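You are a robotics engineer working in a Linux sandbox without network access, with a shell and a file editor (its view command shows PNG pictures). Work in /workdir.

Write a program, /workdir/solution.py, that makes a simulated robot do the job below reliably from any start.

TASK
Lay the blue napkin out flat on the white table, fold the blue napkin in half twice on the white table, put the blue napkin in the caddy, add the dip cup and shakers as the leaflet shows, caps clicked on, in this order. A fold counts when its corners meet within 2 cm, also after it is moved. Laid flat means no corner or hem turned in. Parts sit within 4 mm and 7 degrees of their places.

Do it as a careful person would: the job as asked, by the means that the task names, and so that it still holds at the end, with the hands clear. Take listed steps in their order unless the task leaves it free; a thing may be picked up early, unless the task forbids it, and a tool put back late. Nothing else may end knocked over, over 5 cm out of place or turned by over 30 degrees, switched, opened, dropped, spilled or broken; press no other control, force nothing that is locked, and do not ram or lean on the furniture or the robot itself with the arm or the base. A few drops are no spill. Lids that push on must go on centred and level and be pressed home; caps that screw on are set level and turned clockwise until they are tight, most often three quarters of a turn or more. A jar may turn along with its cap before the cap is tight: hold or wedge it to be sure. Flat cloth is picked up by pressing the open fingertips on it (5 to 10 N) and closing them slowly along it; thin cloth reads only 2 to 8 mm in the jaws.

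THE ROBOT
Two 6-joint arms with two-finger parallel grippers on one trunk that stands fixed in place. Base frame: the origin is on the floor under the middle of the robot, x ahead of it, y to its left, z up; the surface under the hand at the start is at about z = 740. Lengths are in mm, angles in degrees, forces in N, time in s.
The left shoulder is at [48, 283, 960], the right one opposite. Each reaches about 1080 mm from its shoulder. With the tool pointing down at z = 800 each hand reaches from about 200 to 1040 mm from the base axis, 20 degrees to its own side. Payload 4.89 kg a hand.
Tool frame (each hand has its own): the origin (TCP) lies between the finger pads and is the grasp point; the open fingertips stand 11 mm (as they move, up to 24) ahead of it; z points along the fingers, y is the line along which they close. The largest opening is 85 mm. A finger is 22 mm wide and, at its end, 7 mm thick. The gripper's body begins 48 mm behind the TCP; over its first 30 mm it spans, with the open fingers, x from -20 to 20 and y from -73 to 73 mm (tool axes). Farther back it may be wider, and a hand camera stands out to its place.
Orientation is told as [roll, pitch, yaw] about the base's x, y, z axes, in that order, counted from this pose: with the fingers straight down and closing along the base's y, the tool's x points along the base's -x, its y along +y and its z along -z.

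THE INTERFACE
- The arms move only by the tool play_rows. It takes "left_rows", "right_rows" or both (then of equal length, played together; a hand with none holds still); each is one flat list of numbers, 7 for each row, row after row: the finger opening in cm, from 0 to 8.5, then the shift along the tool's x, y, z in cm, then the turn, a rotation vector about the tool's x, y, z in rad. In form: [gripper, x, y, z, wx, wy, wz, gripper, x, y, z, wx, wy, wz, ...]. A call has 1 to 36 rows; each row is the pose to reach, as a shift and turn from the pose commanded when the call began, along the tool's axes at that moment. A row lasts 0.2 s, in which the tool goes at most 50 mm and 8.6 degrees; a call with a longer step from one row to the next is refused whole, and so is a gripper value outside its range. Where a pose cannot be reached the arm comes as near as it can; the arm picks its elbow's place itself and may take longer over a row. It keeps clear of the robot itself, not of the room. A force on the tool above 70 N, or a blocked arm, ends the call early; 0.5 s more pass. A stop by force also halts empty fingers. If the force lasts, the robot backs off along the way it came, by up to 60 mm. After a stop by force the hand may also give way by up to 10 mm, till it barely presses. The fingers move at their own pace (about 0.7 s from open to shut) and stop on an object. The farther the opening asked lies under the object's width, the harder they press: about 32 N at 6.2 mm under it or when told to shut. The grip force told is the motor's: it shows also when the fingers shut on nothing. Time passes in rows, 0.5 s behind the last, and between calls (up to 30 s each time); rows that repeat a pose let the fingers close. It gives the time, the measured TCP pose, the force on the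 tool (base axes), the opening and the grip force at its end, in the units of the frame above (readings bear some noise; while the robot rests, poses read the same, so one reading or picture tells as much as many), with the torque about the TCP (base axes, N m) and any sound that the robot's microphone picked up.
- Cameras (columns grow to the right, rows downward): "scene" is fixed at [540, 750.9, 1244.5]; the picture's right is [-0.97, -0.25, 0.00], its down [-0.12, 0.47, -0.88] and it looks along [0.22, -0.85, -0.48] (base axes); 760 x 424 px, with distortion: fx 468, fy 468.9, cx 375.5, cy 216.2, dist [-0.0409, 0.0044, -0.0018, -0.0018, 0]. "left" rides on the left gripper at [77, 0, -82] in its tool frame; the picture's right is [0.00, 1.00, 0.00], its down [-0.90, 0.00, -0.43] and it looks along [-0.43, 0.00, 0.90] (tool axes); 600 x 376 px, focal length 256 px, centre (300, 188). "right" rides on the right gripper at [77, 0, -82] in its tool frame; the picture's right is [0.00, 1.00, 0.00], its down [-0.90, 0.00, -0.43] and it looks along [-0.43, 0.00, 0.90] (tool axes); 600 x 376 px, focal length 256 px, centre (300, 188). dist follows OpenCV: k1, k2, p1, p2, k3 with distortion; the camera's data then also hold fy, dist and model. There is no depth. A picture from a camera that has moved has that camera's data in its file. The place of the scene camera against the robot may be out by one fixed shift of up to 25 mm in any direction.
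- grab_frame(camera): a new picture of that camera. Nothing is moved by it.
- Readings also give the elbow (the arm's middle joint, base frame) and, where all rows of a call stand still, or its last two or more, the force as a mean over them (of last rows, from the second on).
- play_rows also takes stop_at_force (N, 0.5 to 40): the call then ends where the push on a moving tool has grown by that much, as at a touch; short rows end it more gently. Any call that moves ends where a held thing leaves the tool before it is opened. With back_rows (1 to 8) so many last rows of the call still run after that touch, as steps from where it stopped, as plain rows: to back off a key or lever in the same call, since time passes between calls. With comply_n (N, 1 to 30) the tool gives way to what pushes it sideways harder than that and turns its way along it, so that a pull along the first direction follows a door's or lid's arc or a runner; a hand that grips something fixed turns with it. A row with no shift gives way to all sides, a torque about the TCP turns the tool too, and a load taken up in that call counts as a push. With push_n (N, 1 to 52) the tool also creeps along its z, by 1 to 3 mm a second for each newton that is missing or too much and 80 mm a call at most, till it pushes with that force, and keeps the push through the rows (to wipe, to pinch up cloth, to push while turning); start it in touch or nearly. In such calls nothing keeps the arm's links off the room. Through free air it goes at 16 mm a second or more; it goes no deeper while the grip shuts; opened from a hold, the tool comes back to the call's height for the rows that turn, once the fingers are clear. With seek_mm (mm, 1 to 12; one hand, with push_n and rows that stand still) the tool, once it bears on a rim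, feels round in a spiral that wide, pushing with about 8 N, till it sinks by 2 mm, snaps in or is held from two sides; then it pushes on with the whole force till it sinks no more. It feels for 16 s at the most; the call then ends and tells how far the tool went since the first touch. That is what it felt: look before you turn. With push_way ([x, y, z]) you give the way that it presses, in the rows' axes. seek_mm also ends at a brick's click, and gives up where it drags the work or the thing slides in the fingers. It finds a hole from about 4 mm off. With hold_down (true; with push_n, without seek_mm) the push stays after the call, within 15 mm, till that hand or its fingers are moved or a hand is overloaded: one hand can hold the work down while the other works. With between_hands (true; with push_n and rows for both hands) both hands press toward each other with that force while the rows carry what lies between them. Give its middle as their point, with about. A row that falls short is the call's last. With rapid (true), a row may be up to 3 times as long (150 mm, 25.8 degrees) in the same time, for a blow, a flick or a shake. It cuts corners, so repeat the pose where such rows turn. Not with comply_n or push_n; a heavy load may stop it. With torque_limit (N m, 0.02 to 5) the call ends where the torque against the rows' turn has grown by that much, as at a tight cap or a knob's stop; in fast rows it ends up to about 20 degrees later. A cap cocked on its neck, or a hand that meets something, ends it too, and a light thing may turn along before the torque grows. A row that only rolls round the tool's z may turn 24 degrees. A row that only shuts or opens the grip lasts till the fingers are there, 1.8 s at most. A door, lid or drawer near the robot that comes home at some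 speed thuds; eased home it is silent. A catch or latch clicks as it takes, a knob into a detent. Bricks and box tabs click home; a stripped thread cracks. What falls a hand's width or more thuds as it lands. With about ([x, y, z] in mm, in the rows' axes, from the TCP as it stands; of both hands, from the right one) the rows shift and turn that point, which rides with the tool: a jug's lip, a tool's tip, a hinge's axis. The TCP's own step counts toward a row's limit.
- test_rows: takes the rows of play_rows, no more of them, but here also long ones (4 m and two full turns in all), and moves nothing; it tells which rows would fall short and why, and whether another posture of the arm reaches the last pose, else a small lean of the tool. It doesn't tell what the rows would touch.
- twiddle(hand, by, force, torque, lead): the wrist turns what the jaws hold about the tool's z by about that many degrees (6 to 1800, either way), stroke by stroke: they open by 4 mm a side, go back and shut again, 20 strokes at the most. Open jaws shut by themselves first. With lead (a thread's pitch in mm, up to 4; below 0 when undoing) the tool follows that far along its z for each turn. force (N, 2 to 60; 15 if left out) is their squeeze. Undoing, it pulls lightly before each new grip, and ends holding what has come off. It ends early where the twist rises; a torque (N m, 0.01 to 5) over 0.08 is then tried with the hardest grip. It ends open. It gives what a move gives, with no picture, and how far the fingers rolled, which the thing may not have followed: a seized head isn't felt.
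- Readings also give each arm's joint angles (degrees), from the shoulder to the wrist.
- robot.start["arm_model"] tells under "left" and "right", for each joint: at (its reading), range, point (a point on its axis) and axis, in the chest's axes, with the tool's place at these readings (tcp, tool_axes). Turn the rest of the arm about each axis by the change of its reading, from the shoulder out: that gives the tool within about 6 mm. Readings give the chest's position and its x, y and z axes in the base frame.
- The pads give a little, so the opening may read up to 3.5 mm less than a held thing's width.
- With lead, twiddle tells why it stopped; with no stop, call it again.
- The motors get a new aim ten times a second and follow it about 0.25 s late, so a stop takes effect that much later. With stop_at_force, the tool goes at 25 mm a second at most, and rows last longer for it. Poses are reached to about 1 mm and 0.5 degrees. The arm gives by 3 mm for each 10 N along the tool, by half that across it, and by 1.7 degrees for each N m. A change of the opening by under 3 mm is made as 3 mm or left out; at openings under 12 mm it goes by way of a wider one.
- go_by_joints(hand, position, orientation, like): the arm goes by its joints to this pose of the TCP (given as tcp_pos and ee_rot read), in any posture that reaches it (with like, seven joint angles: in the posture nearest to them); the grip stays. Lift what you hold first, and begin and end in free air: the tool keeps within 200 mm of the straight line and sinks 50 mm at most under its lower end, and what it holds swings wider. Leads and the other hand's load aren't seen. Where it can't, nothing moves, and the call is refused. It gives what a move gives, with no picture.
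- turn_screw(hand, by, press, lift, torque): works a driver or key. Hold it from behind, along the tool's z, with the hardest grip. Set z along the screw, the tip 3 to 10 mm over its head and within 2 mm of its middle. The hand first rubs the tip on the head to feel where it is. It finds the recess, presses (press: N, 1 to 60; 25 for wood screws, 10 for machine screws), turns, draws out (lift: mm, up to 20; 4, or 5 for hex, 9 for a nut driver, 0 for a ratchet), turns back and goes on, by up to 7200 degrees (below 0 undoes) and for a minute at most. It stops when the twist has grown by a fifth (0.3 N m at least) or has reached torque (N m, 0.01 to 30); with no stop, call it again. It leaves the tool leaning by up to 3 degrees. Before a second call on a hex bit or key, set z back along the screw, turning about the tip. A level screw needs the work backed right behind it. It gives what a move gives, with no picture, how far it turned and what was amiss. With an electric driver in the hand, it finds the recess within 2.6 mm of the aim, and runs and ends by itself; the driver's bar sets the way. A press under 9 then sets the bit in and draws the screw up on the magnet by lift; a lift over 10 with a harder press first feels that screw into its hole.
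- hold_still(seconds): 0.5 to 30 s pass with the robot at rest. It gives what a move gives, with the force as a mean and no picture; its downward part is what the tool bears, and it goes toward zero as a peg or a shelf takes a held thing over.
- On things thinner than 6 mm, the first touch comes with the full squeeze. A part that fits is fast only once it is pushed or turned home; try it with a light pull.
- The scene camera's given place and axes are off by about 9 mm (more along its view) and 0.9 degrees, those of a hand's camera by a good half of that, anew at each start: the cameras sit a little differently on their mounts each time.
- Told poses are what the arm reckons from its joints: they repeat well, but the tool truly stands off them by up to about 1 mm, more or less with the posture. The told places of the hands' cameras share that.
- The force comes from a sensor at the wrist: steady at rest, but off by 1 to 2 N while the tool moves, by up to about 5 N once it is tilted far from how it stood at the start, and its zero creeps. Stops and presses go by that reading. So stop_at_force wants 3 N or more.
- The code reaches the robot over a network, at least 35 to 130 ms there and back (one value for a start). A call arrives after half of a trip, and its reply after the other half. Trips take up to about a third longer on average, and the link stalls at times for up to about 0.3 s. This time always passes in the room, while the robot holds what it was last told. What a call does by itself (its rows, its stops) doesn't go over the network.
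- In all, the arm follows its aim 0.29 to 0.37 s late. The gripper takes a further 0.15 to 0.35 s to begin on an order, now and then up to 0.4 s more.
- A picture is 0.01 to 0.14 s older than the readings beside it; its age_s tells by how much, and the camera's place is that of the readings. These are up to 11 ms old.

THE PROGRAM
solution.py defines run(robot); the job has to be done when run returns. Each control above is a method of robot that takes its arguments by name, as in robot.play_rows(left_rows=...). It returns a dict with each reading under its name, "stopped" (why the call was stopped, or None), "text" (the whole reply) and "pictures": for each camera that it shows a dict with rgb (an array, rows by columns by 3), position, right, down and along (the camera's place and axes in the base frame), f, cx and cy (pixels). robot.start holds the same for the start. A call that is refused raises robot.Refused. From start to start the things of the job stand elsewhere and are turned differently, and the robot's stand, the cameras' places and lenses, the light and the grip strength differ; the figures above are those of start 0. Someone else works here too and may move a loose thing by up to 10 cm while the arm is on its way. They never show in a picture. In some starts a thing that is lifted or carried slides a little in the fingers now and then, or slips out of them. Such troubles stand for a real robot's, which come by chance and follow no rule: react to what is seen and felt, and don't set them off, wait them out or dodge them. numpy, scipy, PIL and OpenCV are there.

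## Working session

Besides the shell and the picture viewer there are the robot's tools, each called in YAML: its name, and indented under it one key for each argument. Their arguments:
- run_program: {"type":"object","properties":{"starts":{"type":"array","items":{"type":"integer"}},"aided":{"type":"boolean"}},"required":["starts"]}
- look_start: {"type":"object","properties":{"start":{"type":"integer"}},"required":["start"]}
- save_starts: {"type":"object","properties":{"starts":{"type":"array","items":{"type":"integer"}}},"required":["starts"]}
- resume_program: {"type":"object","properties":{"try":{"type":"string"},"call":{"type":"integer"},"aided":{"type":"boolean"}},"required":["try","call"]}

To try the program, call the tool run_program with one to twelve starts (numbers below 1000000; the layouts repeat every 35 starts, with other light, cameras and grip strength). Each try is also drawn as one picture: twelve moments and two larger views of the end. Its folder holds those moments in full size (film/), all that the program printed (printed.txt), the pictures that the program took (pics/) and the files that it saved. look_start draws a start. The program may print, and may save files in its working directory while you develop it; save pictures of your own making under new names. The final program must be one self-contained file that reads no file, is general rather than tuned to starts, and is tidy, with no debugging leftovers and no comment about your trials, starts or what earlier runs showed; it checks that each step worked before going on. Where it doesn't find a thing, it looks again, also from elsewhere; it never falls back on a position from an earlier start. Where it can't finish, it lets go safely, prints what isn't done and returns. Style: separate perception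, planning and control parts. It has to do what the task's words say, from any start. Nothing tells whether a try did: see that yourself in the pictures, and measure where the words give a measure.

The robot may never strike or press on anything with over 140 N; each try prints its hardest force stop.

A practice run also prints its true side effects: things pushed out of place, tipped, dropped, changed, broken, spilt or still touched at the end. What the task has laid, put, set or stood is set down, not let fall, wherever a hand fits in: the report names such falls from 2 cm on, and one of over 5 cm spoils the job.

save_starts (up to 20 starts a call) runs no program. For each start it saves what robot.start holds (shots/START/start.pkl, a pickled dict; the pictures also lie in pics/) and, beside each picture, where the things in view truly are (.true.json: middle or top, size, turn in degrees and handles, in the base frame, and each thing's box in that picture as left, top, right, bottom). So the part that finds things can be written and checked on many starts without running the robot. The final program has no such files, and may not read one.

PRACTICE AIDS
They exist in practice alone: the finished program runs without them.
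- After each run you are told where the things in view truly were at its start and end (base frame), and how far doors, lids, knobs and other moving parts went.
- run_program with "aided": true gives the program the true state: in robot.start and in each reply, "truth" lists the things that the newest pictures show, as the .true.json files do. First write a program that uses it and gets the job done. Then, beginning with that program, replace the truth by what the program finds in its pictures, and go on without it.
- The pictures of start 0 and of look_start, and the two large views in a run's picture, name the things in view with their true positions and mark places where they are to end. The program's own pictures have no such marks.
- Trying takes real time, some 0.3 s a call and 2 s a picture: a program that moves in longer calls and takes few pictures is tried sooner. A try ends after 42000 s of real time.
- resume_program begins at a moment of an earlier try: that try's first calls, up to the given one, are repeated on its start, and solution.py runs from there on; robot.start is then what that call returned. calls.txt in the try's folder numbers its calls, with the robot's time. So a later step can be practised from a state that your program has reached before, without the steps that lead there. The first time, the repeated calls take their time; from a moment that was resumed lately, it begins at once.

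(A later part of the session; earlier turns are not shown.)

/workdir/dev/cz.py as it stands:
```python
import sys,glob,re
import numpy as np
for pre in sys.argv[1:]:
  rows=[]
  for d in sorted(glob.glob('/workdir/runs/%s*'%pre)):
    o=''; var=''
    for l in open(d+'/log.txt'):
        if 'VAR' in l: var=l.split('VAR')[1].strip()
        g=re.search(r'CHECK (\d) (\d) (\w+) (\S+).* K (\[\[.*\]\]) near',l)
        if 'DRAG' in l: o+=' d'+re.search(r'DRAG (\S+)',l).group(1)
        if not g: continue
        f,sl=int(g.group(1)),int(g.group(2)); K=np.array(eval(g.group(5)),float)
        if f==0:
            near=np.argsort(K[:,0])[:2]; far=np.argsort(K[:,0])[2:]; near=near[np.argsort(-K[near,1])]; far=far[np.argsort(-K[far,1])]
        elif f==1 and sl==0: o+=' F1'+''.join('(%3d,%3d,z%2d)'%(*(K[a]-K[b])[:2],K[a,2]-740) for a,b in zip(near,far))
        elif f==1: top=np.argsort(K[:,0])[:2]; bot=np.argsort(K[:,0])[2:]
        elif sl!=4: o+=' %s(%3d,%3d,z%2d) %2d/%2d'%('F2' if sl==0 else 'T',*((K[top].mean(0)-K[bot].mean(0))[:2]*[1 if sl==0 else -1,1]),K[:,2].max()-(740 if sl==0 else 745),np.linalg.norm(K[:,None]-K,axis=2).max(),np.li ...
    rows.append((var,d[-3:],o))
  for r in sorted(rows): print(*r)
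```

run_program:
  starts: [169,170,171,172,175,178,146,145,180,181,147,148]
  aided: true

```text
start 169: the program ran to its end; ended at 697 s after 324 calls; force stops 0; side effects: none; picture: runs/064_start169/film.png
truly, at the start (base frame, mm): blue napkin middle [850.0, 237.0, 759.0], its own corners [[769.0, 282.0, 741.0], [774.0, 185.0, 760.0], [954.0, 246.0, 741.0], [939.0, 307.0, 741.0]], 22% lying open; white table top [820.0, -55.0, 740.0], turned 0.0 degrees; caddy top [657.0, -365.0, 745.0], turned -90.0 degrees; salt shaker middle [767.0, 353.0, 775.0], turned -129.0 degrees; pepper shaker middle [623.0, 349.0, 775.0], turned -4.0 degrees; dip cup middle [712.0, 111.0, 762.0], turned -9.0 degrees; shaker cap middle [561.0, 455.0, 748.0], turned 79.0 degrees; shaker cap middle [630.0, 246.0, 748.0], turned 1.0 degrees; caddy middle [689.0, -365.0, 754.0], turned -90.0 degrees; caddy leaflet middle [985.0, -146.0, 873.0], turned -87.0 degrees
truly, at the end (base frame, mm): blue napkin middle [652.0, -363.0, 748.0], its own corners [[572.0, -444.0, 746.0], [576.0, -446.0, 746.0], [576.0, -442.0, 748.0], [570.0, -435.0, 751.0]], 26% lying open; white table top [820.0, -55.0, 740.0], turned 0.0 degrees; caddy top [657.0, -365.0, 745.0], turned -90.0 degrees; salt shaker middle [767.0, 353.0, 775.0], turned -129.0 degrees; pepper shaker middle [623.0, 349.0, 775.0], turned -4.0 degrees; dip cup middle [859.0, 391.0, 762.0], turned -9.0 degrees; shaker cap middle [561.0, 455.0, 748.0], turned 79.0 degrees; shaker cap middle [678.0, 426.0, 748.0], turned -4.0 degrees; caddy middle [689.0, -365.0, 754.0], turned -90.0 degrees
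trying again: the shaker cap is not in the fingers
done: the napkin folded in the caddy

start 170: the program ran to its end; ended at 723 s after 334 calls; force stops 0; side effects: none; picture: runs/064_start170/film.png
truly, at the start (base frame, mm): blue napkin middle [856.0, 215.0, 757.0], its own corners [[769.0, 270.0, 741.0], [764.0, 172.0, 749.0], [953.0, 227.0, 741.0], [931.0, 311.0, 741.0]], 23% lying open; white table top [820.0, -55.0, 740.0], turned 0.0 degrees; caddy top [657.0, -365.0, 745.0], turned -90.0 degrees; salt shaker middle [676.0, 42.0, 775.0], turned -88.0 degrees; pepper shaker middle [656.0, 410.0, 775.0], turned -115.0 degrees; dip cup middle [564.0, 221.0, 762.0], turned 8.0 degrees; shaker cap middle [714.0, 309.0, 748.0], turned 143.0 degrees; shaker cap middle [612.0, 140.0, 748.0], turned 12.0 degrees; caddy middle [689.0, -365.0, 754.0], turned -90.0 degrees
truly, at the end (base frame, mm): blue napkin middle [662.0, -366.0, 748.0], its own corners [[578.0, -448.0, 746.0], [573.0, -432.0, 748.0], [587.0, -448.0, 750.0], [589.0, -448.0, 753.0]], 26% lying open; white table top [820.0, -55.0, 740.0], turned 0.0 degrees; caddy top [657.0, -365.0, 745.0], turned -90.0 degrees; salt shaker middle [562.0, 413.0, 775.0], turned -86.0 degrees; pepper shaker middle [656.0, 410.0, 775.0], turned -115.0 degrees; dip cup middle [563.0, 317.0, 762.0], turned 7.0 degrees; shaker cap middle [714.0, 309.0, 748.0], turned 143.0 degrees; shaker cap middle [800.0, 353.0, 748.0], turned 12.0 degrees; caddy middle [689.0, -365.0, 754.0], turned -90.0 degrees
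trying again: stopped in row 1 (left hand): the held thing left the tool; the commanded pose is now the measured one
done: the napkin folded in the caddy

start 171: the program ran to its end; ended at 744 s after 329 calls; force stops 0; side effects: none; picture: runs/064_start171/film.png
truly, at the start (base frame, mm): blue napkin middle [849.0, 117.0, 756.0], its own corners [[755.0, 172.0, 741.0], [761.0, 80.0, 756.0], [922.0, 51.0, 741.0], [872.0, 218.0, 741.0]], 26% lying open; white table top [820.0, -155.0, 740.0], turned 0.0 degrees; caddy top [657.0, -465.0, 745.0], turned -90.0 degrees; salt shaker middle [695.0, 255.0, 775.0], turned -107.0 degrees; pepper shaker middle [687.0, 183.0, 775.0], turned 160.0 degrees; dip cup middle [695.0, -22.0, 762.0], turned -18.0 degrees; shaker cap middle [574.0, 228.0, 748.0], turned 27.0 degrees; shaker cap middle [640.0, 91.0, 748.0], turned -9.0 degrees; caddy middle [689.0, -465.0, 754.0], turned -90.0 degrees; caddy leaflet middle [978.0, -302.0, 873.0], turned -82.0 degrees
truly, at the end (base frame, mm): blue napkin middle [660.0, -464.0, 750.0], its own corners [[577.0, -544.0, 755.0], [577.0, -540.0, 749.0], [576.0, -540.0, 746.0], [590.0, -545.0, 746.0]], 25% lying open; white table top [820.0, -155.0, 740.0], turned 0.0 degrees; caddy top [657.0, -465.0, 745.0], turned -90.0 degrees; salt shaker middle [695.0, 255.0, 775.0], turned -107.0 degrees; pepper shaker middle [800.0, 254.0, 775.0], turned 160.0 degrees; dip cup middle [742.0, 339.0, 762.0], turned -19.0 degrees; shaker cap middle [574.0, 228.0, 748.0], turned 27.0 degrees; shaker cap middle [562.0, 328.0, 748.0], turned -5.0 degrees; caddy middle [689.0, -465.0, 754.0], turned -90.0 degrees
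trying again: the shaker cap is not in the fingers
done: the napkin folded in the caddy

start 172: the program ran to its end; ended at 554 s after 270 calls; force stops 0; side effects: none; picture: runs/064_start172/film.png
truly, at the start (base frame, mm): blue napkin middle [845.0, 236.0, 759.0], its own corners [[761.0, 290.0, 741.0], [733.0, 201.0, 750.0], [912.0, 183.0, 741.0], [893.0, 331.0, 741.0]], 24% lying open; white table top [820.0, -55.0, 740.0], turned 0.0 degrees; caddy top [657.0, -365.0, 745.0], turned -90.0 degrees; salt shaker middle [575.0, 215.0, 775.0], turned -52.0 degrees; pepper shaker middle [559.0, 335.0, 775.0], turned -168.0 degrees; dip cup middle [604.0, 139.0, 762.0], turned 154.0 degrees; shaker cap middle [692.0, 187.0, 748.0], turned -78.0 degrees; shaker cap middle [638.0, 431.0, 748.0], turned -155.0 degrees; caddy middle [689.0, -365.0, 754.0], turned -90.0 degrees; caddy leaflet middle [963.0, -95.0, 873.0], turned -86.0 degrees
truly, at the end (base frame, mm): blue napkin middle [654.0, -361.0, 748.0], its own corners [[569.0, -442.0, 746.0], [570.0, -438.0, 746.0], [567.0, -429.0, 746.0], [572.0, -437.0, 746.0]], 26% lying open; white table top [820.0, -55.0, 740.0], turned 0.0 degrees; caddy top [657.0, -365.0, 745.0], turned -90.0 degrees; salt shaker middle [655.0, 318.0, 775.0], turned -53.0 degrees; pepper shaker middle [559.0, 335.0, 775.0], turned -168.0 degrees; dip cup middle [837.0, 367.0, 762.0], turned 154.0 degrees; shaker cap middle [740.0, 367.0, 748.0], turned -78.0 degrees; shaker cap middle [638.0, 431.0, 748.0], turned -155.0 degrees; caddy middle [689.0, -365.0, 754.0], turned -90.0 degrees
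done: the napkin folded in the caddy

start 175: the program ran to its end; ended at 420 s after 204 calls; force stops 0; side effects: none; picture: runs/064_start175/film.png
truly, at the start (base frame, mm): blue napkin middle [830.0, 210.0, 758.0], its own corners [[736.0, 257.0, 741.0], [730.0, 156.0, 755.0], [926.0, 158.0, 741.0], [888.0, 310.0, 741.0]], 26% lying open; white table top [820.0, -55.0, 740.0], turned 0.0 degrees; caddy top [657.0, -365.0, 745.0], turned -90.0 degrees; salt shaker middle [685.0, 131.0, 775.0], turned -175.0 degrees; pepper shaker middle [832.0, 334.0, 775.0], turned -172.0 degrees; dip cup middle [674.0, 42.0, 762.0], turned -76.0 degrees; shaker cap middle [569.0, 213.0, 748.0], turned 74.0 degrees; shaker cap middle [610.0, 312.0, 748.0], turned -175.0 degrees; caddy middle [689.0, -365.0, 754.0], turned -90.0 degrees
truly, at the end (base frame, mm): blue napkin middle [735.0, 7.0, 741.0], its own corners [[800.0, -159.0, 742.0], [802.0, 170.0, 750.0], [829.0, 170.0, 751.0], [820.0, -156.0, 753.0]], 54% lying open; white table top [820.0, -55.0, 740.0], turned 0.0 degrees; caddy top [657.0, -365.0, 745.0], turned -90.0 degrees; salt shaker middle [707.0, 342.0, 775.0], turned -175.0 degrees; pepper shaker middle [832.0, 334.0, 775.0], turned -172.0 degrees; dip cup middle [659.0, 426.0, 762.0], turned -76.0 degrees; shaker cap middle [552.0, 390.0, 748.0], turned 74.0 degrees; shaker cap middle [610.0, 312.0, 748.0], turned -175.0 degrees; caddy middle [689.0, -365.0, 754.0], turned -90.0 degrees
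trying again: the first fold's corners do not meet
stopped: 1 tries were not enough for the napkin folded in the caddy. Not done: the napkin folded in the caddy, the dip cup seated, the salt shaker seated, the pepper shaker seated, the cap on the salt shaker, the cap on the pepper shaker

start 178: the program ran to its end; ended at 591 s after 277 calls; force stops 0; side effects: none; picture: runs/064_start178/film.png
truly, at the start (base frame, mm): blue napkin middle [796.0, 136.0, 757.0], its own corners [[706.0, 178.0, 741.0], [705.0, 79.0, 752.0], [851.0, 62.0, 741.0], [832.0, 231.0, 741.0]], 25% lying open; white table top [820.0, -105.0, 740.0], turned 0.0 degrees; caddy top [657.0, -415.0, 745.0], turned -90.0 degrees; salt shaker middle [846.0, 278.0, 775.0], turned 5.0 degrees; pepper shaker middle [553.0, 413.0, 775.0], turned 178.0 degrees; dip cup middle [670.0, 398.0, 762.0], turned -56.0 degrees; shaker cap middle [578.0, 220.0, 748.0], turned -108.0 degrees; shaker cap middle [607.0, 93.0, 748.0], turned 56.0 degrees; caddy middle [689.0, -415.0, 754.0], turned -90.0 degrees; caddy leaflet middle [964.0, -237.0, 873.0], turned -84.0 degrees
truly, at the end (base frame, mm): blue napkin middle [660.0, -411.0, 747.0], its own corners [[575.0, -494.0, 747.0], [577.0, -479.0, 748.0], [577.0, -486.0, 748.0], [578.0, -492.0, 746.0]], 27% lying open; white table top [820.0, -105.0, 740.0], turned 0.0 degrees; caddy top [657.0, -415.0, 745.0], turned -90.0 degrees; salt shaker middle [846.0, 278.0, 775.0], turned 5.0 degrees; pepper shaker middle [553.0, 413.0, 775.0], turned 178.0 degrees; dip cup middle [670.0, 398.0, 762.0], turned -56.0 degrees; shaker cap middle [572.0, 268.0, 748.0], turned -109.0 degrees; shaker cap middle [667.0, 267.0, 748.0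], turned 56.0 degrees; caddy middle [689.0, -415.0, 754.0], turned -90.0 degrees
done: the napkin folded in the caddy

start 146: the program ran to its end; ended at 563 s after 252 calls; force stops 0; side effects: none; picture: runs/064_start146/film.png
truly, at the start (base frame, mm): blue napkin middle [883.0, 245.0, 757.0], its own corners [[799.0, 280.0, 741.0], [804.0, 189.0, 755.0], [992.0, 223.0, 741.0], [925.0, 349.0, 741.0]], 23% lying open; white table top [820.0, -55.0, 740.0], turned 0.0 degrees; caddy top [657.0, -365.0, 745.0], turned -90.0 degrees; salt shaker middle [640.0, 305.0, 775.0], turned 58.0 degrees; pepper shaker middle [625.0, 385.0, 775.0], turned 33.0 degrees; dip cup middle [728.0, 316.0, 762.0], turned 123.0 degrees; shaker cap middle [590.0, 135.0, 748.0], turned -1.0 degrees; shaker cap middle [760.0, 431.0, 748.0], turned -66.0 degrees; caddy middle [689.0, -365.0, 754.0], turned -90.0 degrees; caddy leaflet middle [974.0, -118.0, 873.0], turned -99.0 degrees
truly, at the end (base frame, mm): blue napkin middle [655.0, -366.0, 748.0], its own corners [[573.0, -443.0, 747.0], [578.0, -441.0, 754.0], [574.0, -446.0, 756.0], [575.0, -443.0, 746.0]], 25% lying open; white table top [820.0, -55.0, 740.0], turned 0.0 degrees; caddy top [657.0, -365.0, 745.0], turned -90.0 degrees; salt shaker middle [640.0, 305.0, 775.0], turned 58.0 degrees; pepper shaker middle [625.0, 385.0, 775.0], turned 33.0 degrees; dip cup middle [728.0, 316.0, 762.0], turned 123.0 degrees; shaker cap middle [548.0, 330.0, 748.0], turned -1.0 degrees; shaker cap middle [760.0, 431.0, 748.0], turned -66.0 degrees; caddy middle [689.0, -365.0, 754.0], turned -90.0 degrees
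done: the napkin folded in the caddy

start 145: the program ran to its end; ended at 500 s after 245 calls; force stops 0; side effects: none; picture: runs/064_start145/film.png
truly, at the start (base frame, mm): blue napkin middle [845.0, 195.0, 759.0], its own corners [[778.0, 222.0, 741.0], [757.0, 139.0, 755.0], [910.0, 252.0, 776.0], [819.0, 252.0, 741.0]], 20% lying open; white table top [820.0, -105.0, 740.0], turned 0.0 degrees; caddy top [657.0, -415.0, 745.0], turned -90.0 degrees; salt shaker middle [585.0, 295.0, 775.0], turned 124.0 degrees; pepper shaker middle [657.0, 178.0, 775.0], turned 159.0 degrees; dip cup middle [568.0, 129.0, 762.0], turned 31.0 degrees; shaker cap middle [746.0, 319.0, 748.0], turned 68.0 degrees; shaker cap middle [668.0, 301.0, 748.0], turned -167.0 degrees; caddy middle [689.0, -415.0, 754.0], turned -90.0 degrees; caddy leaflet middle [954.0, -236.0, 873.0], turned -93.0 degrees
truly, at the end (base frame, mm): blue napkin middle [662.0, -417.0, 748.0], its own corners [[579.0, -495.0, 746.0], [584.0, -496.0, 747.0], [580.0, -500.0, 747.0], [585.0, -493.0, 746.0]], 25% lying open; white table top [820.0, -105.0, 740.0], turned 0.0 degrees; caddy top [657.0, -415.0, 745.0], turned -90.0 degrees; salt shaker middle [585.0, 295.0, 775.0], turned 124.0 degrees; pepper shaker middle [658.0, 399.0, 775.0], turned 159.0 degrees; dip cup middle [562.0, 399.0, 762.0], turned 31.0 degrees; shaker cap middle [746.0, 319.0, 748.0], turned 68.0 degrees; caddy middle [689.0, -415.0, 754.0], turned -90.0 degrees
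done: the napkin folded in the caddy

start 180: the program ran to its end; ended at 543 s after 259 calls; force stops 0; side effects: none; picture: runs/064_start180/film.png
truly, at the start (base frame, mm): blue napkin middle [845.0, 195.0, 759.0], its own corners [[778.0, 222.0, 741.0], [757.0, 139.0, 755.0], [910.0, 252.0, 776.0], [819.0, 252.0, 741.0]], 20% lying open; white table top [820.0, -105.0, 740.0], turned 0.0 degrees; caddy top [657.0, -415.0, 745.0], turned -90.0 degrees; salt shaker middle [585.0, 295.0, 775.0], turned 124.0 degrees; pepper shaker middle [657.0, 178.0, 775.0], turned 159.0 degrees; dip cup middle [568.0, 129.0, 762.0], turned 31.0 degrees; shaker cap middle [746.0, 319.0, 748.0], turned 68.0 degrees; shaker cap middle [668.0, 301.0, 748.0], turned -167.0 degrees; caddy middle [689.0, -415.0, 754.0], turned -90.0 degrees
truly, at the end (base frame, mm): blue napkin middle [658.0, -413.0, 748.0], its own corners [[578.0, -491.0, 746.0], [581.0, -493.0, 747.0], [580.0, -494.0, 751.0], [579.0, -493.0, 746.0]], 25% lying open; white table top [820.0, -105.0, 740.0], turned 0.0 degrees; caddy top [657.0, -415.0, 745.0], turned -90.0 degrees; salt shaker middle [585.0, 295.0, 775.0], turned 124.0 degrees; pepper shaker middle [623.0, 389.0, 775.0], turned 160.0 degrees; dip cup middle [718.0, 413.0, 762.0], turned 31.0 degrees; shaker cap middle [746.0, 319.0, 748.0], turned 68.0 degrees; shaker cap middle [668.0, 301.0, 748.0], turned -167.0 degrees; caddy middle [689.0, -415.0, 754.0], turned -90.0 degrees
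done: the napkin folded in the caddy

start 181: the program ran to its end; ended at 514 s after 239 calls; force stops 0; side effects: none; picture: runs/064_start181/film.png
truly, at the start (base frame, mm): blue napkin middle [883.0, 245.0, 757.0], its own corners [[799.0, 280.0, 741.0], [804.0, 189.0, 755.0], [992.0, 223.0, 741.0], [925.0, 349.0, 741.0]], 23% lying open; white table top [820.0, -55.0, 740.0], turned 0.0 degrees; caddy top [657.0, -365.0, 745.0], turned -90.0 degrees; salt shaker middle [640.0, 305.0, 775.0], turned 58.0 degrees; pepper shaker middle [625.0, 385.0, 775.0], turned 33.0 degrees; dip cup middle [728.0, 316.0, 762.0], turned 123.0 degrees; shaker cap middle [590.0, 135.0, 748.0], turned -1.0 degrees; shaker cap middle [760.0, 431.0, 748.0], turned -66.0 degrees; caddy middle [689.0, -365.0, 754.0], turned -90.0 degrees; caddy leaflet middle [974.0, -118.0, 873.0], turned -99.0 degrees
truly, at the end (base frame, mm): blue napkin middle [655.0, -361.0, 748.0], its own corners [[573.0, -444.0, 746.0], [573.0, -433.0, 747.0], [574.0, -435.0, 747.0], [573.0, -441.0, 746.0]], 26% lying open; white table top [820.0, -55.0, 740.0], turned 0.0 degrees; caddy top [657.0, -365.0, 745.0], turned -90.0 degrees; salt shaker middle [640.0, 305.0, 775.0], turned 58.0 degrees; pepper shaker middle [625.0, 385.0, 775.0], turned 33.0 degrees; dip cup middle [728.0, 316.0, 762.0], turned 123.0 degrees; shaker cap middle [548.0, 318.0, 748.0], turned -1.0 degrees; shaker cap middle [760.0, 431.0, 748.0], turned -66.0 degrees; caddy middle [689.0, -365.0, 754.0], turned -90.0 degrees
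done: the napkin folded in the caddy

start 147: the program ran to its end; ended at 521 s after 237 calls; force stops 0; side effects: none; picture: runs/064_start147/film.png
truly, at the start (base frame, mm): blue napkin middle [855.0, 162.0, 758.0], its own corners [[762.0, 220.0, 741.0], [758.0, 122.0, 744.0], [927.0, 119.0, 744.0], [933.0, 250.0, 741.0]], 22% lying open; white table top [820.0, -105.0, 740.0], turned 0.0 degrees; caddy top [657.0, -415.0, 745.0], turned -90.0 degrees; salt shaker middle [744.0, 384.0, 775.0], turned -15.0 degrees; pepper shaker middle [643.0, 82.0, 775.0], turned -155.0 degrees; dip cup middle [581.0, 405.0, 762.0], turned -1.0 degrees; shaker cap middle [618.0, -35.0, 748.0], turned -106.0 degrees; shaker cap middle [759.0, 447.0, 748.0], turned 0.0 degrees; caddy middle [689.0, -415.0, 754.0], turned -90.0 degrees
truly, at the end (base frame, mm): blue napkin middle [651.0, -416.0, 748.0], its own corners [[570.0, -494.0, 747.0], [574.0, -494.0, 753.0], [579.0, -502.0, 748.0], [571.0, -494.0, 746.0]], 26% lying open; white table top [820.0, -105.0, 740.0], turned 0.0 degrees; caddy top [657.0, -415.0, 745.0], turned -90.0 degrees; salt shaker middle [744.0, 384.0, 775.0], turned -15.0 degrees; pepper shaker middle [645.0, 268.0, 775.0], turned -155.0 degrees; dip cup middle [581.0, 405.0, 762.0], turned -1.0 degrees; shaker cap middle [550.0, 268.0, 748.0], turned -106.0 degrees; shaker cap middle [759.0, 447.0, 748.0], turned 0.0 degrees; caddy middle [689.0, -415.0, 754.0], turned -90.0 degrees
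trying again: a layer has slipped out of the fingers
stopped: 1 tries were not enough for the napkin folded in the caddy. Not done: the napkin folded in the caddy, the dip cup seated, the salt shaker seated, the pepper shaker seated, the cap on the salt shaker, the cap on the pepper shaker

start 148: the program ran to its end; ended at 885 s after 407 calls; force stops 0; side effects: none; picture: runs/064_start148/film.png
truly, at the start (base frame, mm): blue napkin middle [843.0, 373.0, 758.0], its own corners [[734.0, 383.0, 740.0], [791.0, 288.0, 741.0], [943.0, 345.0, 741.0], [868.0, 487.0, 741.0]], 23% lying open; white table top [820.0, 45.0, 740.0], turned 0.0 degrees; caddy top [657.0, -265.0, 745.0], turned -90.0 degrees; salt shaker middle [687.0, 131.0, 775.0], turned -47.0 degrees; pepper shaker middle [648.0, 309.0, 775.0], turned 49.0 degrees; dip cup middle [665.0, 394.0, 762.0], turned -34.0 degrees; shaker cap middle [691.0, 495.0, 748.0], turned 19.0 degrees; shaker cap middle [534.0, 457.0, 748.0], turned -68.0 degrees; caddy middle [689.0, -265.0, 754.0], turned -90.0 degrees
truly, at the end (base frame, mm): blue napkin middle [654.0, -261.0, 748.0], its own corners [[572.0, -178.0, 753.0], [581.0, -179.0, 746.0], [571.0, -182.0, 746.0], [573.0, -185.0, 750.0]], 27% lying open; white table top [820.0, 45.0, 740.0], turned 0.0 degrees; caddy top [657.0, -265.0, 745.0], turned -90.0 degrees; salt shaker middle [787.0, 538.0, 775.0], turned -47.0 degrees; pepper shaker middle [606.0, 537.0, 775.0], turned 48.0 degrees; dip cup middle [665.0, 394.0, 762.0], turned -34.0 degrees; shaker cap middle [691.0, 495.0, 748.0], turned 19.0 degrees; shaker cap middle [534.0, 457.0, 748.0], turned -68.0 degrees; caddy middle [689.0, -265.0, 754.0], turned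 -90.0 degrees
done: the napkin folded in the caddy
```

```bash
cd /workdir; python3 dev/cz.py 064; python3 dev/su.py 064; grep -E "scoop|DRAG|layer|note" runs/064_start147/log.txt | tail -8 | cut -c1-170;  grep -E "corner_shift|DRAG" runs/064_start175/log.txt | cut -c1-170
```

```text
0 171  d1 d-1 F1( -3,  0,z 5)( -4, -3,z 6) d6 d4 F2( -2,  1,z 5)  9/ 9 T( -6,  0,z10) 15/14
0 175  d22 d19 d22 d19 d23 d20 F1(-27,  0,z10)(-20, -3,z 2)
0 178  d25 d25 d20 d24 d5 d-3 F1( -3, -5,z 2)(  2, -4,z 2) d0 d2 F2( 13,  0,z 3) 20/20 T(  0,-10,z 3) 15/15
1 145  d2 d3 F1( -4, -4,z 3)(  4, -1,z 1) d-1 d2 F2( 11,  2,z 5) 16/16 T(  0,  4,z 2)  8/ 8
1 146  d-1 d-3 F1( -8, -6,z 2)( -5, -4,z 3) d1 d-1 F2( 11,  2,z12) 19/17 T(  2,  0,z11) 10/ 6
1 148  d-2 d-3 F1(  1,  3,z11)( -7,  3,z 7) d-2 d-1 F2(  2, -2,z16) 16/11 T( -3,  1,z 8) 11/10
1 170  d1 d0 F1( -9,  7,z 7)(-11, -4,z 5) d1 d0 F2( 19,  3,z 3) 25/25 T( 12,  8,z 8) 23/22
1 172  d0 d1 F1( -7, -2,z 6)( -9,  1,z 3) d5 d0 F2(  0,  5,z 6) 17/17 T(  0,  7,z 1) 13/13
2 147  d0 d-5 F1( -5, -8,z 2)(  1,  0,z 5) d3 d-7 F2( 12,  1,z11) 19/17
2 169  d-3 d7 F1( -1, -2,z 4)(  0,  6,z 9) d0 d2 F2(  6, -4,z 3) 16/16 T( -1, -6,z 6) 13/12
2 180  d5 d15 d-2 d0 F1(  1, -5,z10)( -3, -1,z 2) d4 d3 F2( 10,  3,z 5) 13/12 T(  2,  1,z 6)  6/ 3
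2 181  d4 d-8 F1(-16, -8,z11)( -9,  6,z11) d0 d0 F2(  3,  0,z11) 17/17 T(  0,  0,z 2) 11/11
145 FLAT(2)@137/510s 0.98 d2 d3 F1 168x339 .94 gap6 | d-1 d2 F2 166x168 .96 gap16 | T 168x168 .95 gap9 | END 988s
146 FLAT(2)@141/650s 0.98 d-1 d-3 F1 171x339 .93 gap10 | d1 d-1 F2 167x168 .95 gap20 | T 167x169 .95 gap10 | END 1138s
147 FLAT(2)@137/557s 0.98 d0 d-5 F1 170x340 .93 gap9 | d3 d-7 F2 170x167 .94 gap20 | !a layer has slipped out of the fin@231! STOP  1 tries were not enough for the napkin folded in END 1087s
148 FLAT(3)@299/1113s 0.98 d-2 d-3 F1 167x339 .94 gap10 | d-2 d-1 F2 168x165 .95 gap17 | T 168x167 .95 gap11 | END 1514s
169 !the shaker cap is not in the finge@46! FLAT(3)@215/925s 0.97 d-3 d7 F1 169x343 .93 gap7 | d0 d2 F2 169x168 .94 gap16 | T 171x166 .95 gap13 | END 1381s
170 !stopped in row 1 (left hand): the@138! FLAT(3)@223/1101s 0.99 d1 d0 F1 166x343 .93 gap13 | d1 d0 F2 169x167 .93 gap26 | T 172x167 .91 gap23 | END 1511s
171 !the shaker cap is not in the finge@55! FLAT(4)@222/992s 0.98 d1 d-1 F1 166x341 .94 gap5 | d6 d4 F2 168x169 .94 gap10 | T 166x165 .93 gap16 | END 1436s
172 FLAT(2)@161/580s 0.99 d0 d1 F1 167x347 .93 gap10 | d5 d0 F2 171x169 .92 gap17 | T 171x170 .92 gap13 | END 1046s
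175 FLAT(2)@160/660s 1.00 d22 d19 d22 d19 d23 d20 F1-BAD@204 180x337 .96 gap27 | !the first fold's corners do not me@204! STOP  1 tries were not enough for the napkin folded in END 857s
178 FLAT(2)@149/598s 0.97 d25 d25 d20 d24 d5 d-3 F1 168x338 .94 gap6 | d0 d2 F2 166x167 .95 gap20 | T 169x169 .93 gap15 | END 1178s
180 FLAT(2)@143/569s 0.97 d5 d15 d-2 d0 F1 170x340 .93 gap6 | d4 d3 F2 167x167 .95 gap13 | T 167x168 .95 gap6 | END 1127s
181 FLAT(2)@130/550s 0.98 d4 d-8 F1 166x344 .94 gap18 | d0 d0 F2 166x168 .92 gap18 | T 165x169 .94 gap11 | END 1049s
[329 c153 606s] scoop True [1.6, 1.6] [[492, -179, 751], [500, 141, 752], [821, 151, 749], [816, -180, 746]]
[339 c159 653s] see_drag left [760.8 154.2] DRAG 0 [1.2, 1.6] [[756, -174, 760], [759, 144, 752], [763, 153, 748], [759, -177, 744]]
[339 c160 654s] see_drag right [ 761.8 -175.8] DRAG -5 [1.2, 1.6] [[756, -174, 760], [759, 144, 752], [763, 153, 748], [759, -177, 744]]
[405 c185 762s] scoop True [2.1, 2.1] [[490, -97, 751], [812, -88, 742], [821, -93, 741], [487, -94, 744]]
[415 c191 818s] see_drag left [752.6  74.1] DRAG 3 [2.1, 2.1] [[761, -87, 757], [756, -84, 741], [752, -94, 742], [753, -88, 761]]
[415 c192 819s] see_drag right [759.1 -90.9] DRAG -7 [2.1, 2.1] [[761, -87, 757], [756, -84, 741], [752, -94, 742], [753, -88, 761]]
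[495 c229 935s] scoop True [2.8, 8.7] [[646, -93, 744], [639, -90, 741], [633, -97, 741], [645, -92, 752]]
[504 c231 1010s] >> trying again: a layer has slipped out of the fingers
[380 c179 747s] see_corner_shift left [755.5 163.4] [6. 4.] [[675, -167, 830], [678, 162, 823], [760, 163, 750], [756, -164, 754]]
[380 c180 748s] see_corner_shift right [ 753.5 -168.3] [8. 4.] [[675, -167, 830], [678, 162, 823], [760, 163, 750], [756, -164, 754]]
[382 c182 763s] see_drag left [761.5 167.4] DRAG 22 [1.5, 1.5] [[746, -162, 770], [743, 165, 763], [783, 165, 750], [777, -161, 754]]
[382 c183 763s] see_drag right [ 761.5 -164.3] DRAG 19 [1.5, 1.5] [[746, -162, 770], [743, 165, 763], [783, 165, 750], [777, -161, 754]]
[387 c185 784s] see_corner_shift left [772.5 167.4] [11.  3.] [[692, -162, 831], [695, 165, 824], [783, 165, 750], [777, -161, 754]]
[387 c186 784s] see_corner_shift right [ 771.  -164.3] [12.  1.] [[692, -162, 831], [695, 165, 824], [783, 165, 750], [777, -161, 754]]
[390 c188 796s] see_drag left [783.5 169.4] DRAG 22 [1.5, 1.5] [[768, -160, 770], [765, 167, 763], [805, 167, 750], [799, -159, 754]]
[390 c189 796s] see_drag right [ 783.  -162.3] DRAG 19 [1.5, 1.5] [[767, -160, 770], [765, 167, 763], [805, 167, 750], [799, -159, 754]]
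[395 c191 817s] see_corner_shift left [794.5 169.4] [12.  3.] [[713, -160, 830], [718, 168, 823], [805, 167, 750], [798, -159, 754]]
[395 c192 818s] see_corner_shift right [ 792.5 -162.3] [11.  3.] [[713, -160, 830], [718, 168, 823], [805, 167, 750], [798, -159, 754]]
[397 c194 830s] see_drag left [806.5 172.4] DRAG 23 [1.5, 1.5] [[788, -157, 770], [789, 170, 763], [829, 170, 750], [820, -156, 753]]
[397 c195 830s] see_drag right [ 803.5 -159.3] DRAG 20 [1.5, 1.5] [[788, -157, 770], [789, 170, 763], [829, 170, 750], [820, -156, 754]]
```

```bash
cd /workdir; wc -l src/*.py; cat src/a_head.py; cat src/e_job.py
```

```text
  164 src/a_head.py
  489 src/b_perception.py
  436 src/c_planning.py
  642 src/d_control.py
  194 src/e_job.py
 1925 total
"""Lay the napkin flat, fold it twice, put it in the caddy, add the cup and the capped shakers.

Lengths are in mm and angles in degrees, in the robot's base frame.
The parts of this file: geometry, perception, planning, control, the job.
"""
import itertools
from collections import Counter
from contextlib import suppress
from dataclasses import dataclass, replace

import cv2
import numpy as np
from scipy.ndimage import map_coordinates, maximum_filter1d, uniform_filter1d
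from scipy.optimize import least_squares
from scipy.spatial.transform import Rotation

HANDS = ("left", "right")
SIDE = {"left": 1, "right": -1}
OTHER = {"left": "right", "right": "left"}
TABLE_Z = 740.0
OPEN = 85.0

NAPKIN_SIDE = 333.0
STRIPE_PITCH = 33.2
STRIPE_HALF_WIDTH = 2.5

# By the number of folds: the footprint's sides, and the height at which its outline lies.
FOLDED_SIDES = ((333.0, 333.0), (167.0, 339.0), (167.0, 167.0))
FOLDED_Z = (TABLE_Z + 2, TABLE_Z + 4, TABLE_Z + 6)

CADDY_HALF = np.array([140.0, 108.0])
CADDY_TOP = TABLE_Z + 27
TRAY_MIDDLE = (-32.0, 0.0)
TRAY_HALF = 102.0
TRAY_FLOOR = TABLE_Z + 5
WELL_FLOOR = TABLE_Z + 8

CUP, SALT, PEPPER, CAP = "dip cup", "salt shaker", "pepper shaker", "shaker cap"
KINDS = (CUP, SALT, PEPPER, CAP, CAP)
HEIGHT = {CUP: 44.0, SALT: 70.0, PEPPER: 70.0, CAP: 16.0}
PART_RADIUS = 20.0
CAP_FOOT = WELL_FLOOR + 60

# The leaflet's order and places, in the caddy's frame (x towards the wells).
WELLS = {CUP: (108.0, 0.0), SALT: (108.0, 74.0), PEPPER: (108.0, -74.0)}


class Setback(Exception):
    """A step did not work; it can be tried again after a new look."""


class GiveUp(Exception):
    """The job cannot be finished."""


# --------------------------------------------------------------------------------------
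# Geometry
# --------------------------------------------------------------------------------------

def vec(*numbers):
    return np.array(numbers, float)


def norm(v):
    return np.linalg.norm(v, axis=-1)


def unit(v):
    return v / np.maximum(norm(v), 1e-9)[..., None]


def left_of(v):
    return np.stack([-v[..., 1], v[..., 0]], -1)


def heading(degrees):
    angle = np.radians(degrees)
    return np.stack([np.cos(angle), np.sin(angle)], -1)


def bearing(v):
    """The direction of v, from -90 to 270."""
    return 90 + np.degrees(np.arctan2(-v[0], v[1]))


def at_height(xy, z):
    xy = np.asarray(xy, float)
    return np.concatenate([xy, np.broadcast_to(z, xy.shape[:-1])[..., None]], -1)


def turn(rotation_vector):
    return Rotation.from_rotvec(np.radians(rotation_vector)).as_matrix()


FINGERS_DOWN = np.diag([-1.0, 1.0, -1.0])


@dataclass(frozen=True)
class Pose:
    """A hand's pose: turned by yaw about the vertical, then tilted about a level axis."""

    xy: np.ndarray
    z: float
    yaw: float = 0.0
    opening: float = OPEN
    tilt: np.ndarray = (0.0, 0.0)

    @classmethod
    def from_numbers(cls, n):
        return cls(n[:2], n[2], n[3], n[4], n[5:])

    def numbers(self):
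        return vec(*self.xy, self.z, self.yaw, self.opening, *self.tilt)

    def position(self):
        return vec(*self.xy, self.z)

    def axes(self):
        return turn([*self.tilt, 0]) @ turn([0, 0, self.yaw]) @ FINGERS_DOWN

    def but(self, **changes):
        return replace(self, **changes)

    def raised(self, by):
        return self.but(z=self.z + by)

    def backed_off(self, by):
        x, y, z = self.position() - by * self.axes()[:, 2]
        return self.but(xy=vec(x, y), z=z)


def steps(start, end, count):
    """Evenly spaced poses from one to the other, both included."""
    return [Pose.from_numbers(n) for n in np.linspace(start.numbers(), end.numbers(), count + 1)]


@dataclass
class Caddy:
    middle: np.ndarray
    angle: float

    def to_base(self, local):
        local, ahead = np.asarray(local, float), heading(self.angle)
        return self.middle + local[..., :1] * ahead + local[..., 1:] * left_of(ahead)

    def to_local(self, xy):
        ahead = heading(self.angle)
        return (xy - self.middle) @ np.stack([ahead, left_of(ahead)], 1)

    def distance(self, xy):
        return norm(np.maximum(abs(self.to_local(xy)) - CADDY_HALF, 0))


@dataclass(eq=False)
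class Part:
    kind: str
    xy: np.ndarray
    foot: float = TABLE_Z

    @property
    def top(self):
        return self.foot + HEIGHT[self.kind]


# --------------------------------------------------------------------------------------
# The job
# --------------------------------------------------------------------------------------

ROUNDS = 30


class Job:
    def __init__(self, robot):
        self.arms = Arms(robot)
        self.scene = Scene(self.arms)
        self.cloth = ClothHandling(self.arms, self.scene)
        self.parts = PartHandling(self.arms, self.scene)
        self.hem_lays = 0
        self.to_do = ["the napkin folded in the caddy"] + [f"the {kind} seated" for kind in WELLS]
        self.to_do += [f"the cap on the {kind}" for kind in (SALT, PEPPER)]

    def persist(self, step, handling, tries):
        """Repeat a step until it reports success, putting things down after each setback."""
        for _ in range(tries):
            try:
                if step():
                    return
            except Setback as setback:
                print(f"trying again: {setback}")
                self.make_safe(handling)
        raise GiveUp(f"{tries} tries were not enough for {self.to_do[0]}")

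    @staticmethod
    def make_safe(handling):
        for _ in range(3):
            try:
                return handling.recover()
            except Setback as setback:
                print(f"while letting go: {setback}")

    def clear_work_area(self):
        """Stand aside the parts that the napkin would sweep. True once a look finds none."""
        scene = self.scene
        scene.see_napkin()
        all_found = scene.see_parts(everywhere=False)
        moved = False
        while True:
            in_the_way = [part for part in scene.parts if scene.table.is_in_the_way(part)]
            free = [part for part in in_the_way if plan_grip_yaw(scene, part) is not None]
            if not free:
                break
            part = max(free, key=lambda p: p.xy[1])
            if not can_pick("left", part.xy):
                self.parts.shift("right", part, plan_relay)
            self.parts.shift("left", part, plan_parking)
            moved = True
        covering = scene.napkin.middle[1] > scene.table.work_y + 100
        if covering and (in_the_way or not all_found) and not moved:
            self.persist(self.uncover_parts, self.cloth, 4)
            return False
        return not moved

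    def uncover_parts(self):
        self.scene.see_napkin()
        self.cloth.bring_to_middle()
        return True

    def smooth_hems(self):
        """Stroke out the hems of an open napkin where they curl. True if it then lies flat."""
        scene, strokes, covers = self.scene, Counter(), []
        while scene.napkin.is_open():
            covers.append(scene.napkin.cover)
            marks = scene.napkin.hem_marks()
            wipes = plan_smoothing(scene, marks, strokes)
            gaining = len(covers) <= 4 or max(covers[-4:]) > max(covers[:-4]) + 0.004
            dragged_off = abs(scene.napkin.middle[1] - scene.table.work_y) > 65
            if not (wipes and gaining) or dragged_off:
                return max(mark.short for mark in marks) < 9 and covers[-1] > 0.965
            self.cloth.wipe(wipes)
            scene.see_napkin()
        return False

    def lay_flat(self):
        """One round of spreading. True if the napkin lies flat and ready for folding."""
        scene = self.scene
        if scene.see_napkin().ahead[0] > 0.95 and self.smooth_hems():
            slides = plan_overhang(scene.napkin, scene.table, OVERHANG[0])
            if all(can_pinch(scene, hand, way[0]) for hand, way in slides.items()):
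                return True
        for pinches in plan_hem_pinches(scene)[:6] if self.hem_lays < 4 else ():
            if self.arms.can_reach(pinches):
                self.hem_lays += 1
                self.cloth.lay_by_hem(pinches)
                return False
        self.hem_lays = 0
        self.cloth.shake_out()
        return False

    def take_by_edge(self, folds):
        """Slide the napkin over the table's front and take hold of it. Returns the fingertips."""
        scene = self.scene
        for extra in (0, 3, 6, 9):
            self.cloth.wipe(plan_overhang(scene.napkin, scene.table, OVERHANG[folds] + extra))
            if not scene.see_napkin(FOLDED_Z[folds]).is_folded(folds, slack=4):
                raise Setback("the napkin rumpled as it slid")
            if overhangs_evenly(scene.napkin, scene.table):
                scoops = plan_scoops(scene.napkin, scene.table)
                if self.cloth.scoop(scoops):
                    return scoops
                scene.see_napkin(FOLDED_Z[folds])
        raise Setback("the napkin could not be taken at the table's edge")

    def fold_and_stow(self):
        scene, cloth = self.scene, self.cloth
        self.persist(self.lay_flat, cloth, ROUNDS)
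        cloth.turn_page(self.take_by_edge(0), 0)
        if not scene.see_napkin(FOLDED_Z[1]).is_folded(1):
            raise Setback("the first fold's corners do not meet")
        cloth.turn_page(self.take_by_edge(1), 1)
        if not scene.see_folded(scene.see_napkin().middle, FOLDED_Z[2]).is_folded(2):
            raise Setback("the second fold's corners do not meet")
        scene.see_caddy()
        cloth.lay_in_tray(self.take_by_edge(2))
        napkin = scene.see_folded(scene.caddy.to_base(TRAY_MIDDLE), TRAY_FLOOR + 6)
        if abs(scene.caddy.to_local(napkin.outline) - TRAY_MIDDLE).max() > TRAY_HALF + 2:
            raise Setback("the napkin is not inside the tray")
        if not napkin.is_folded(2, slack=2):
            raise Setback("the folds have come apart")
        scene.napkin = None
        return True

    def loose_part(self, kind):
        """A part of this kind that stands on the table with room to grip it."""
        scene = self.scene
        for look_again in (False, True):
            if look_again:
                scene.see_parts()
            loose = [part for part in scene.parts if part.kind == kind and part not in scene.seated]
            if loose:
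                part = min(loose, key=lambda p: (plan_grip_yaw(scene, p) is None, p.xy[1]))
                return part
        raise Setback(f"the {kind} was not found")

    def place(self, kind, well, rim, seat):
        """Set a part of this kind on its seat in or over the well, and see that it sits there."""
        scene = self.scene
        part = self.loose_part(kind)
        try:
            self.parts.bring_near(part)
            scene.see_caddy()
            self.parts.insert(part, scene.caddy.to_base(well), rim, seat)
            scene.see_caddy()
            part.xy = self.parts.see_at(kind, scene.caddy.to_base(well), seat)
            if part.xy is None:
                raise Setback(f"the {kind} is not seen in its place")
        except Setback:
            scene.parts = [p for p in scene.parts if p.kind != kind or p in scene.seated]
            raise
        scene.seated.append(part)
        return True

    def click_on(self, well, snaps_before):
        """Press the cap over this well home, unless it has snapped already."""
        if self.arms.snaps_heard == snaps_before:
            self.scene.see_caddy()
            cap = self.parts.see_at(CAP, self.scene.caddy.to_base(well), CAP_FOOT)
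            if cap is None:
                raise Setback("the cap is not seen on its shaker")
            self.parts.press_cap(cap)
        return self.arms.snaps_heard > snaps_before

    def finish(self, step, handling, tries):
        self.persist(step, handling, tries)
        print("done:", self.to_do.pop(0))

    def carry_out(self):
        self.arms.rest()
        self.scene.calibrate()
        self.persist(self.clear_work_area, self.parts, 8)
        self.finish(self.fold_and_stow, self.cloth, 8)
        self.scene.see_parts()
        for kind, well in WELLS.items():
            self.finish(lambda: self.place(kind, well, CADDY_TOP, WELL_FLOOR), self.parts, 5)
        for kind in (SALT, PEPPER):
            snaps, neck = self.arms.snaps_heard, WELL_FLOOR + HEIGHT[kind]
            self.persist(lambda: self.place(CAP, WELLS[kind], neck, CAP_FOOT), self.parts, 5)
            self.finish(lambda: self.click_on(WELLS[kind], snaps), self.parts, 3)
        self.arms.rest()


def run(robot):
    job = Job(robot)
    try:
        job.carry_out()
    except (GiveUp, Setback) as reason:
        job.make_safe(job.parts)
        job.make_safe(job.cloth)
        print(f"stopped: {reason}. Not done: {', '.join(job.to_do) or 'withdrawing the hands'}")
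```

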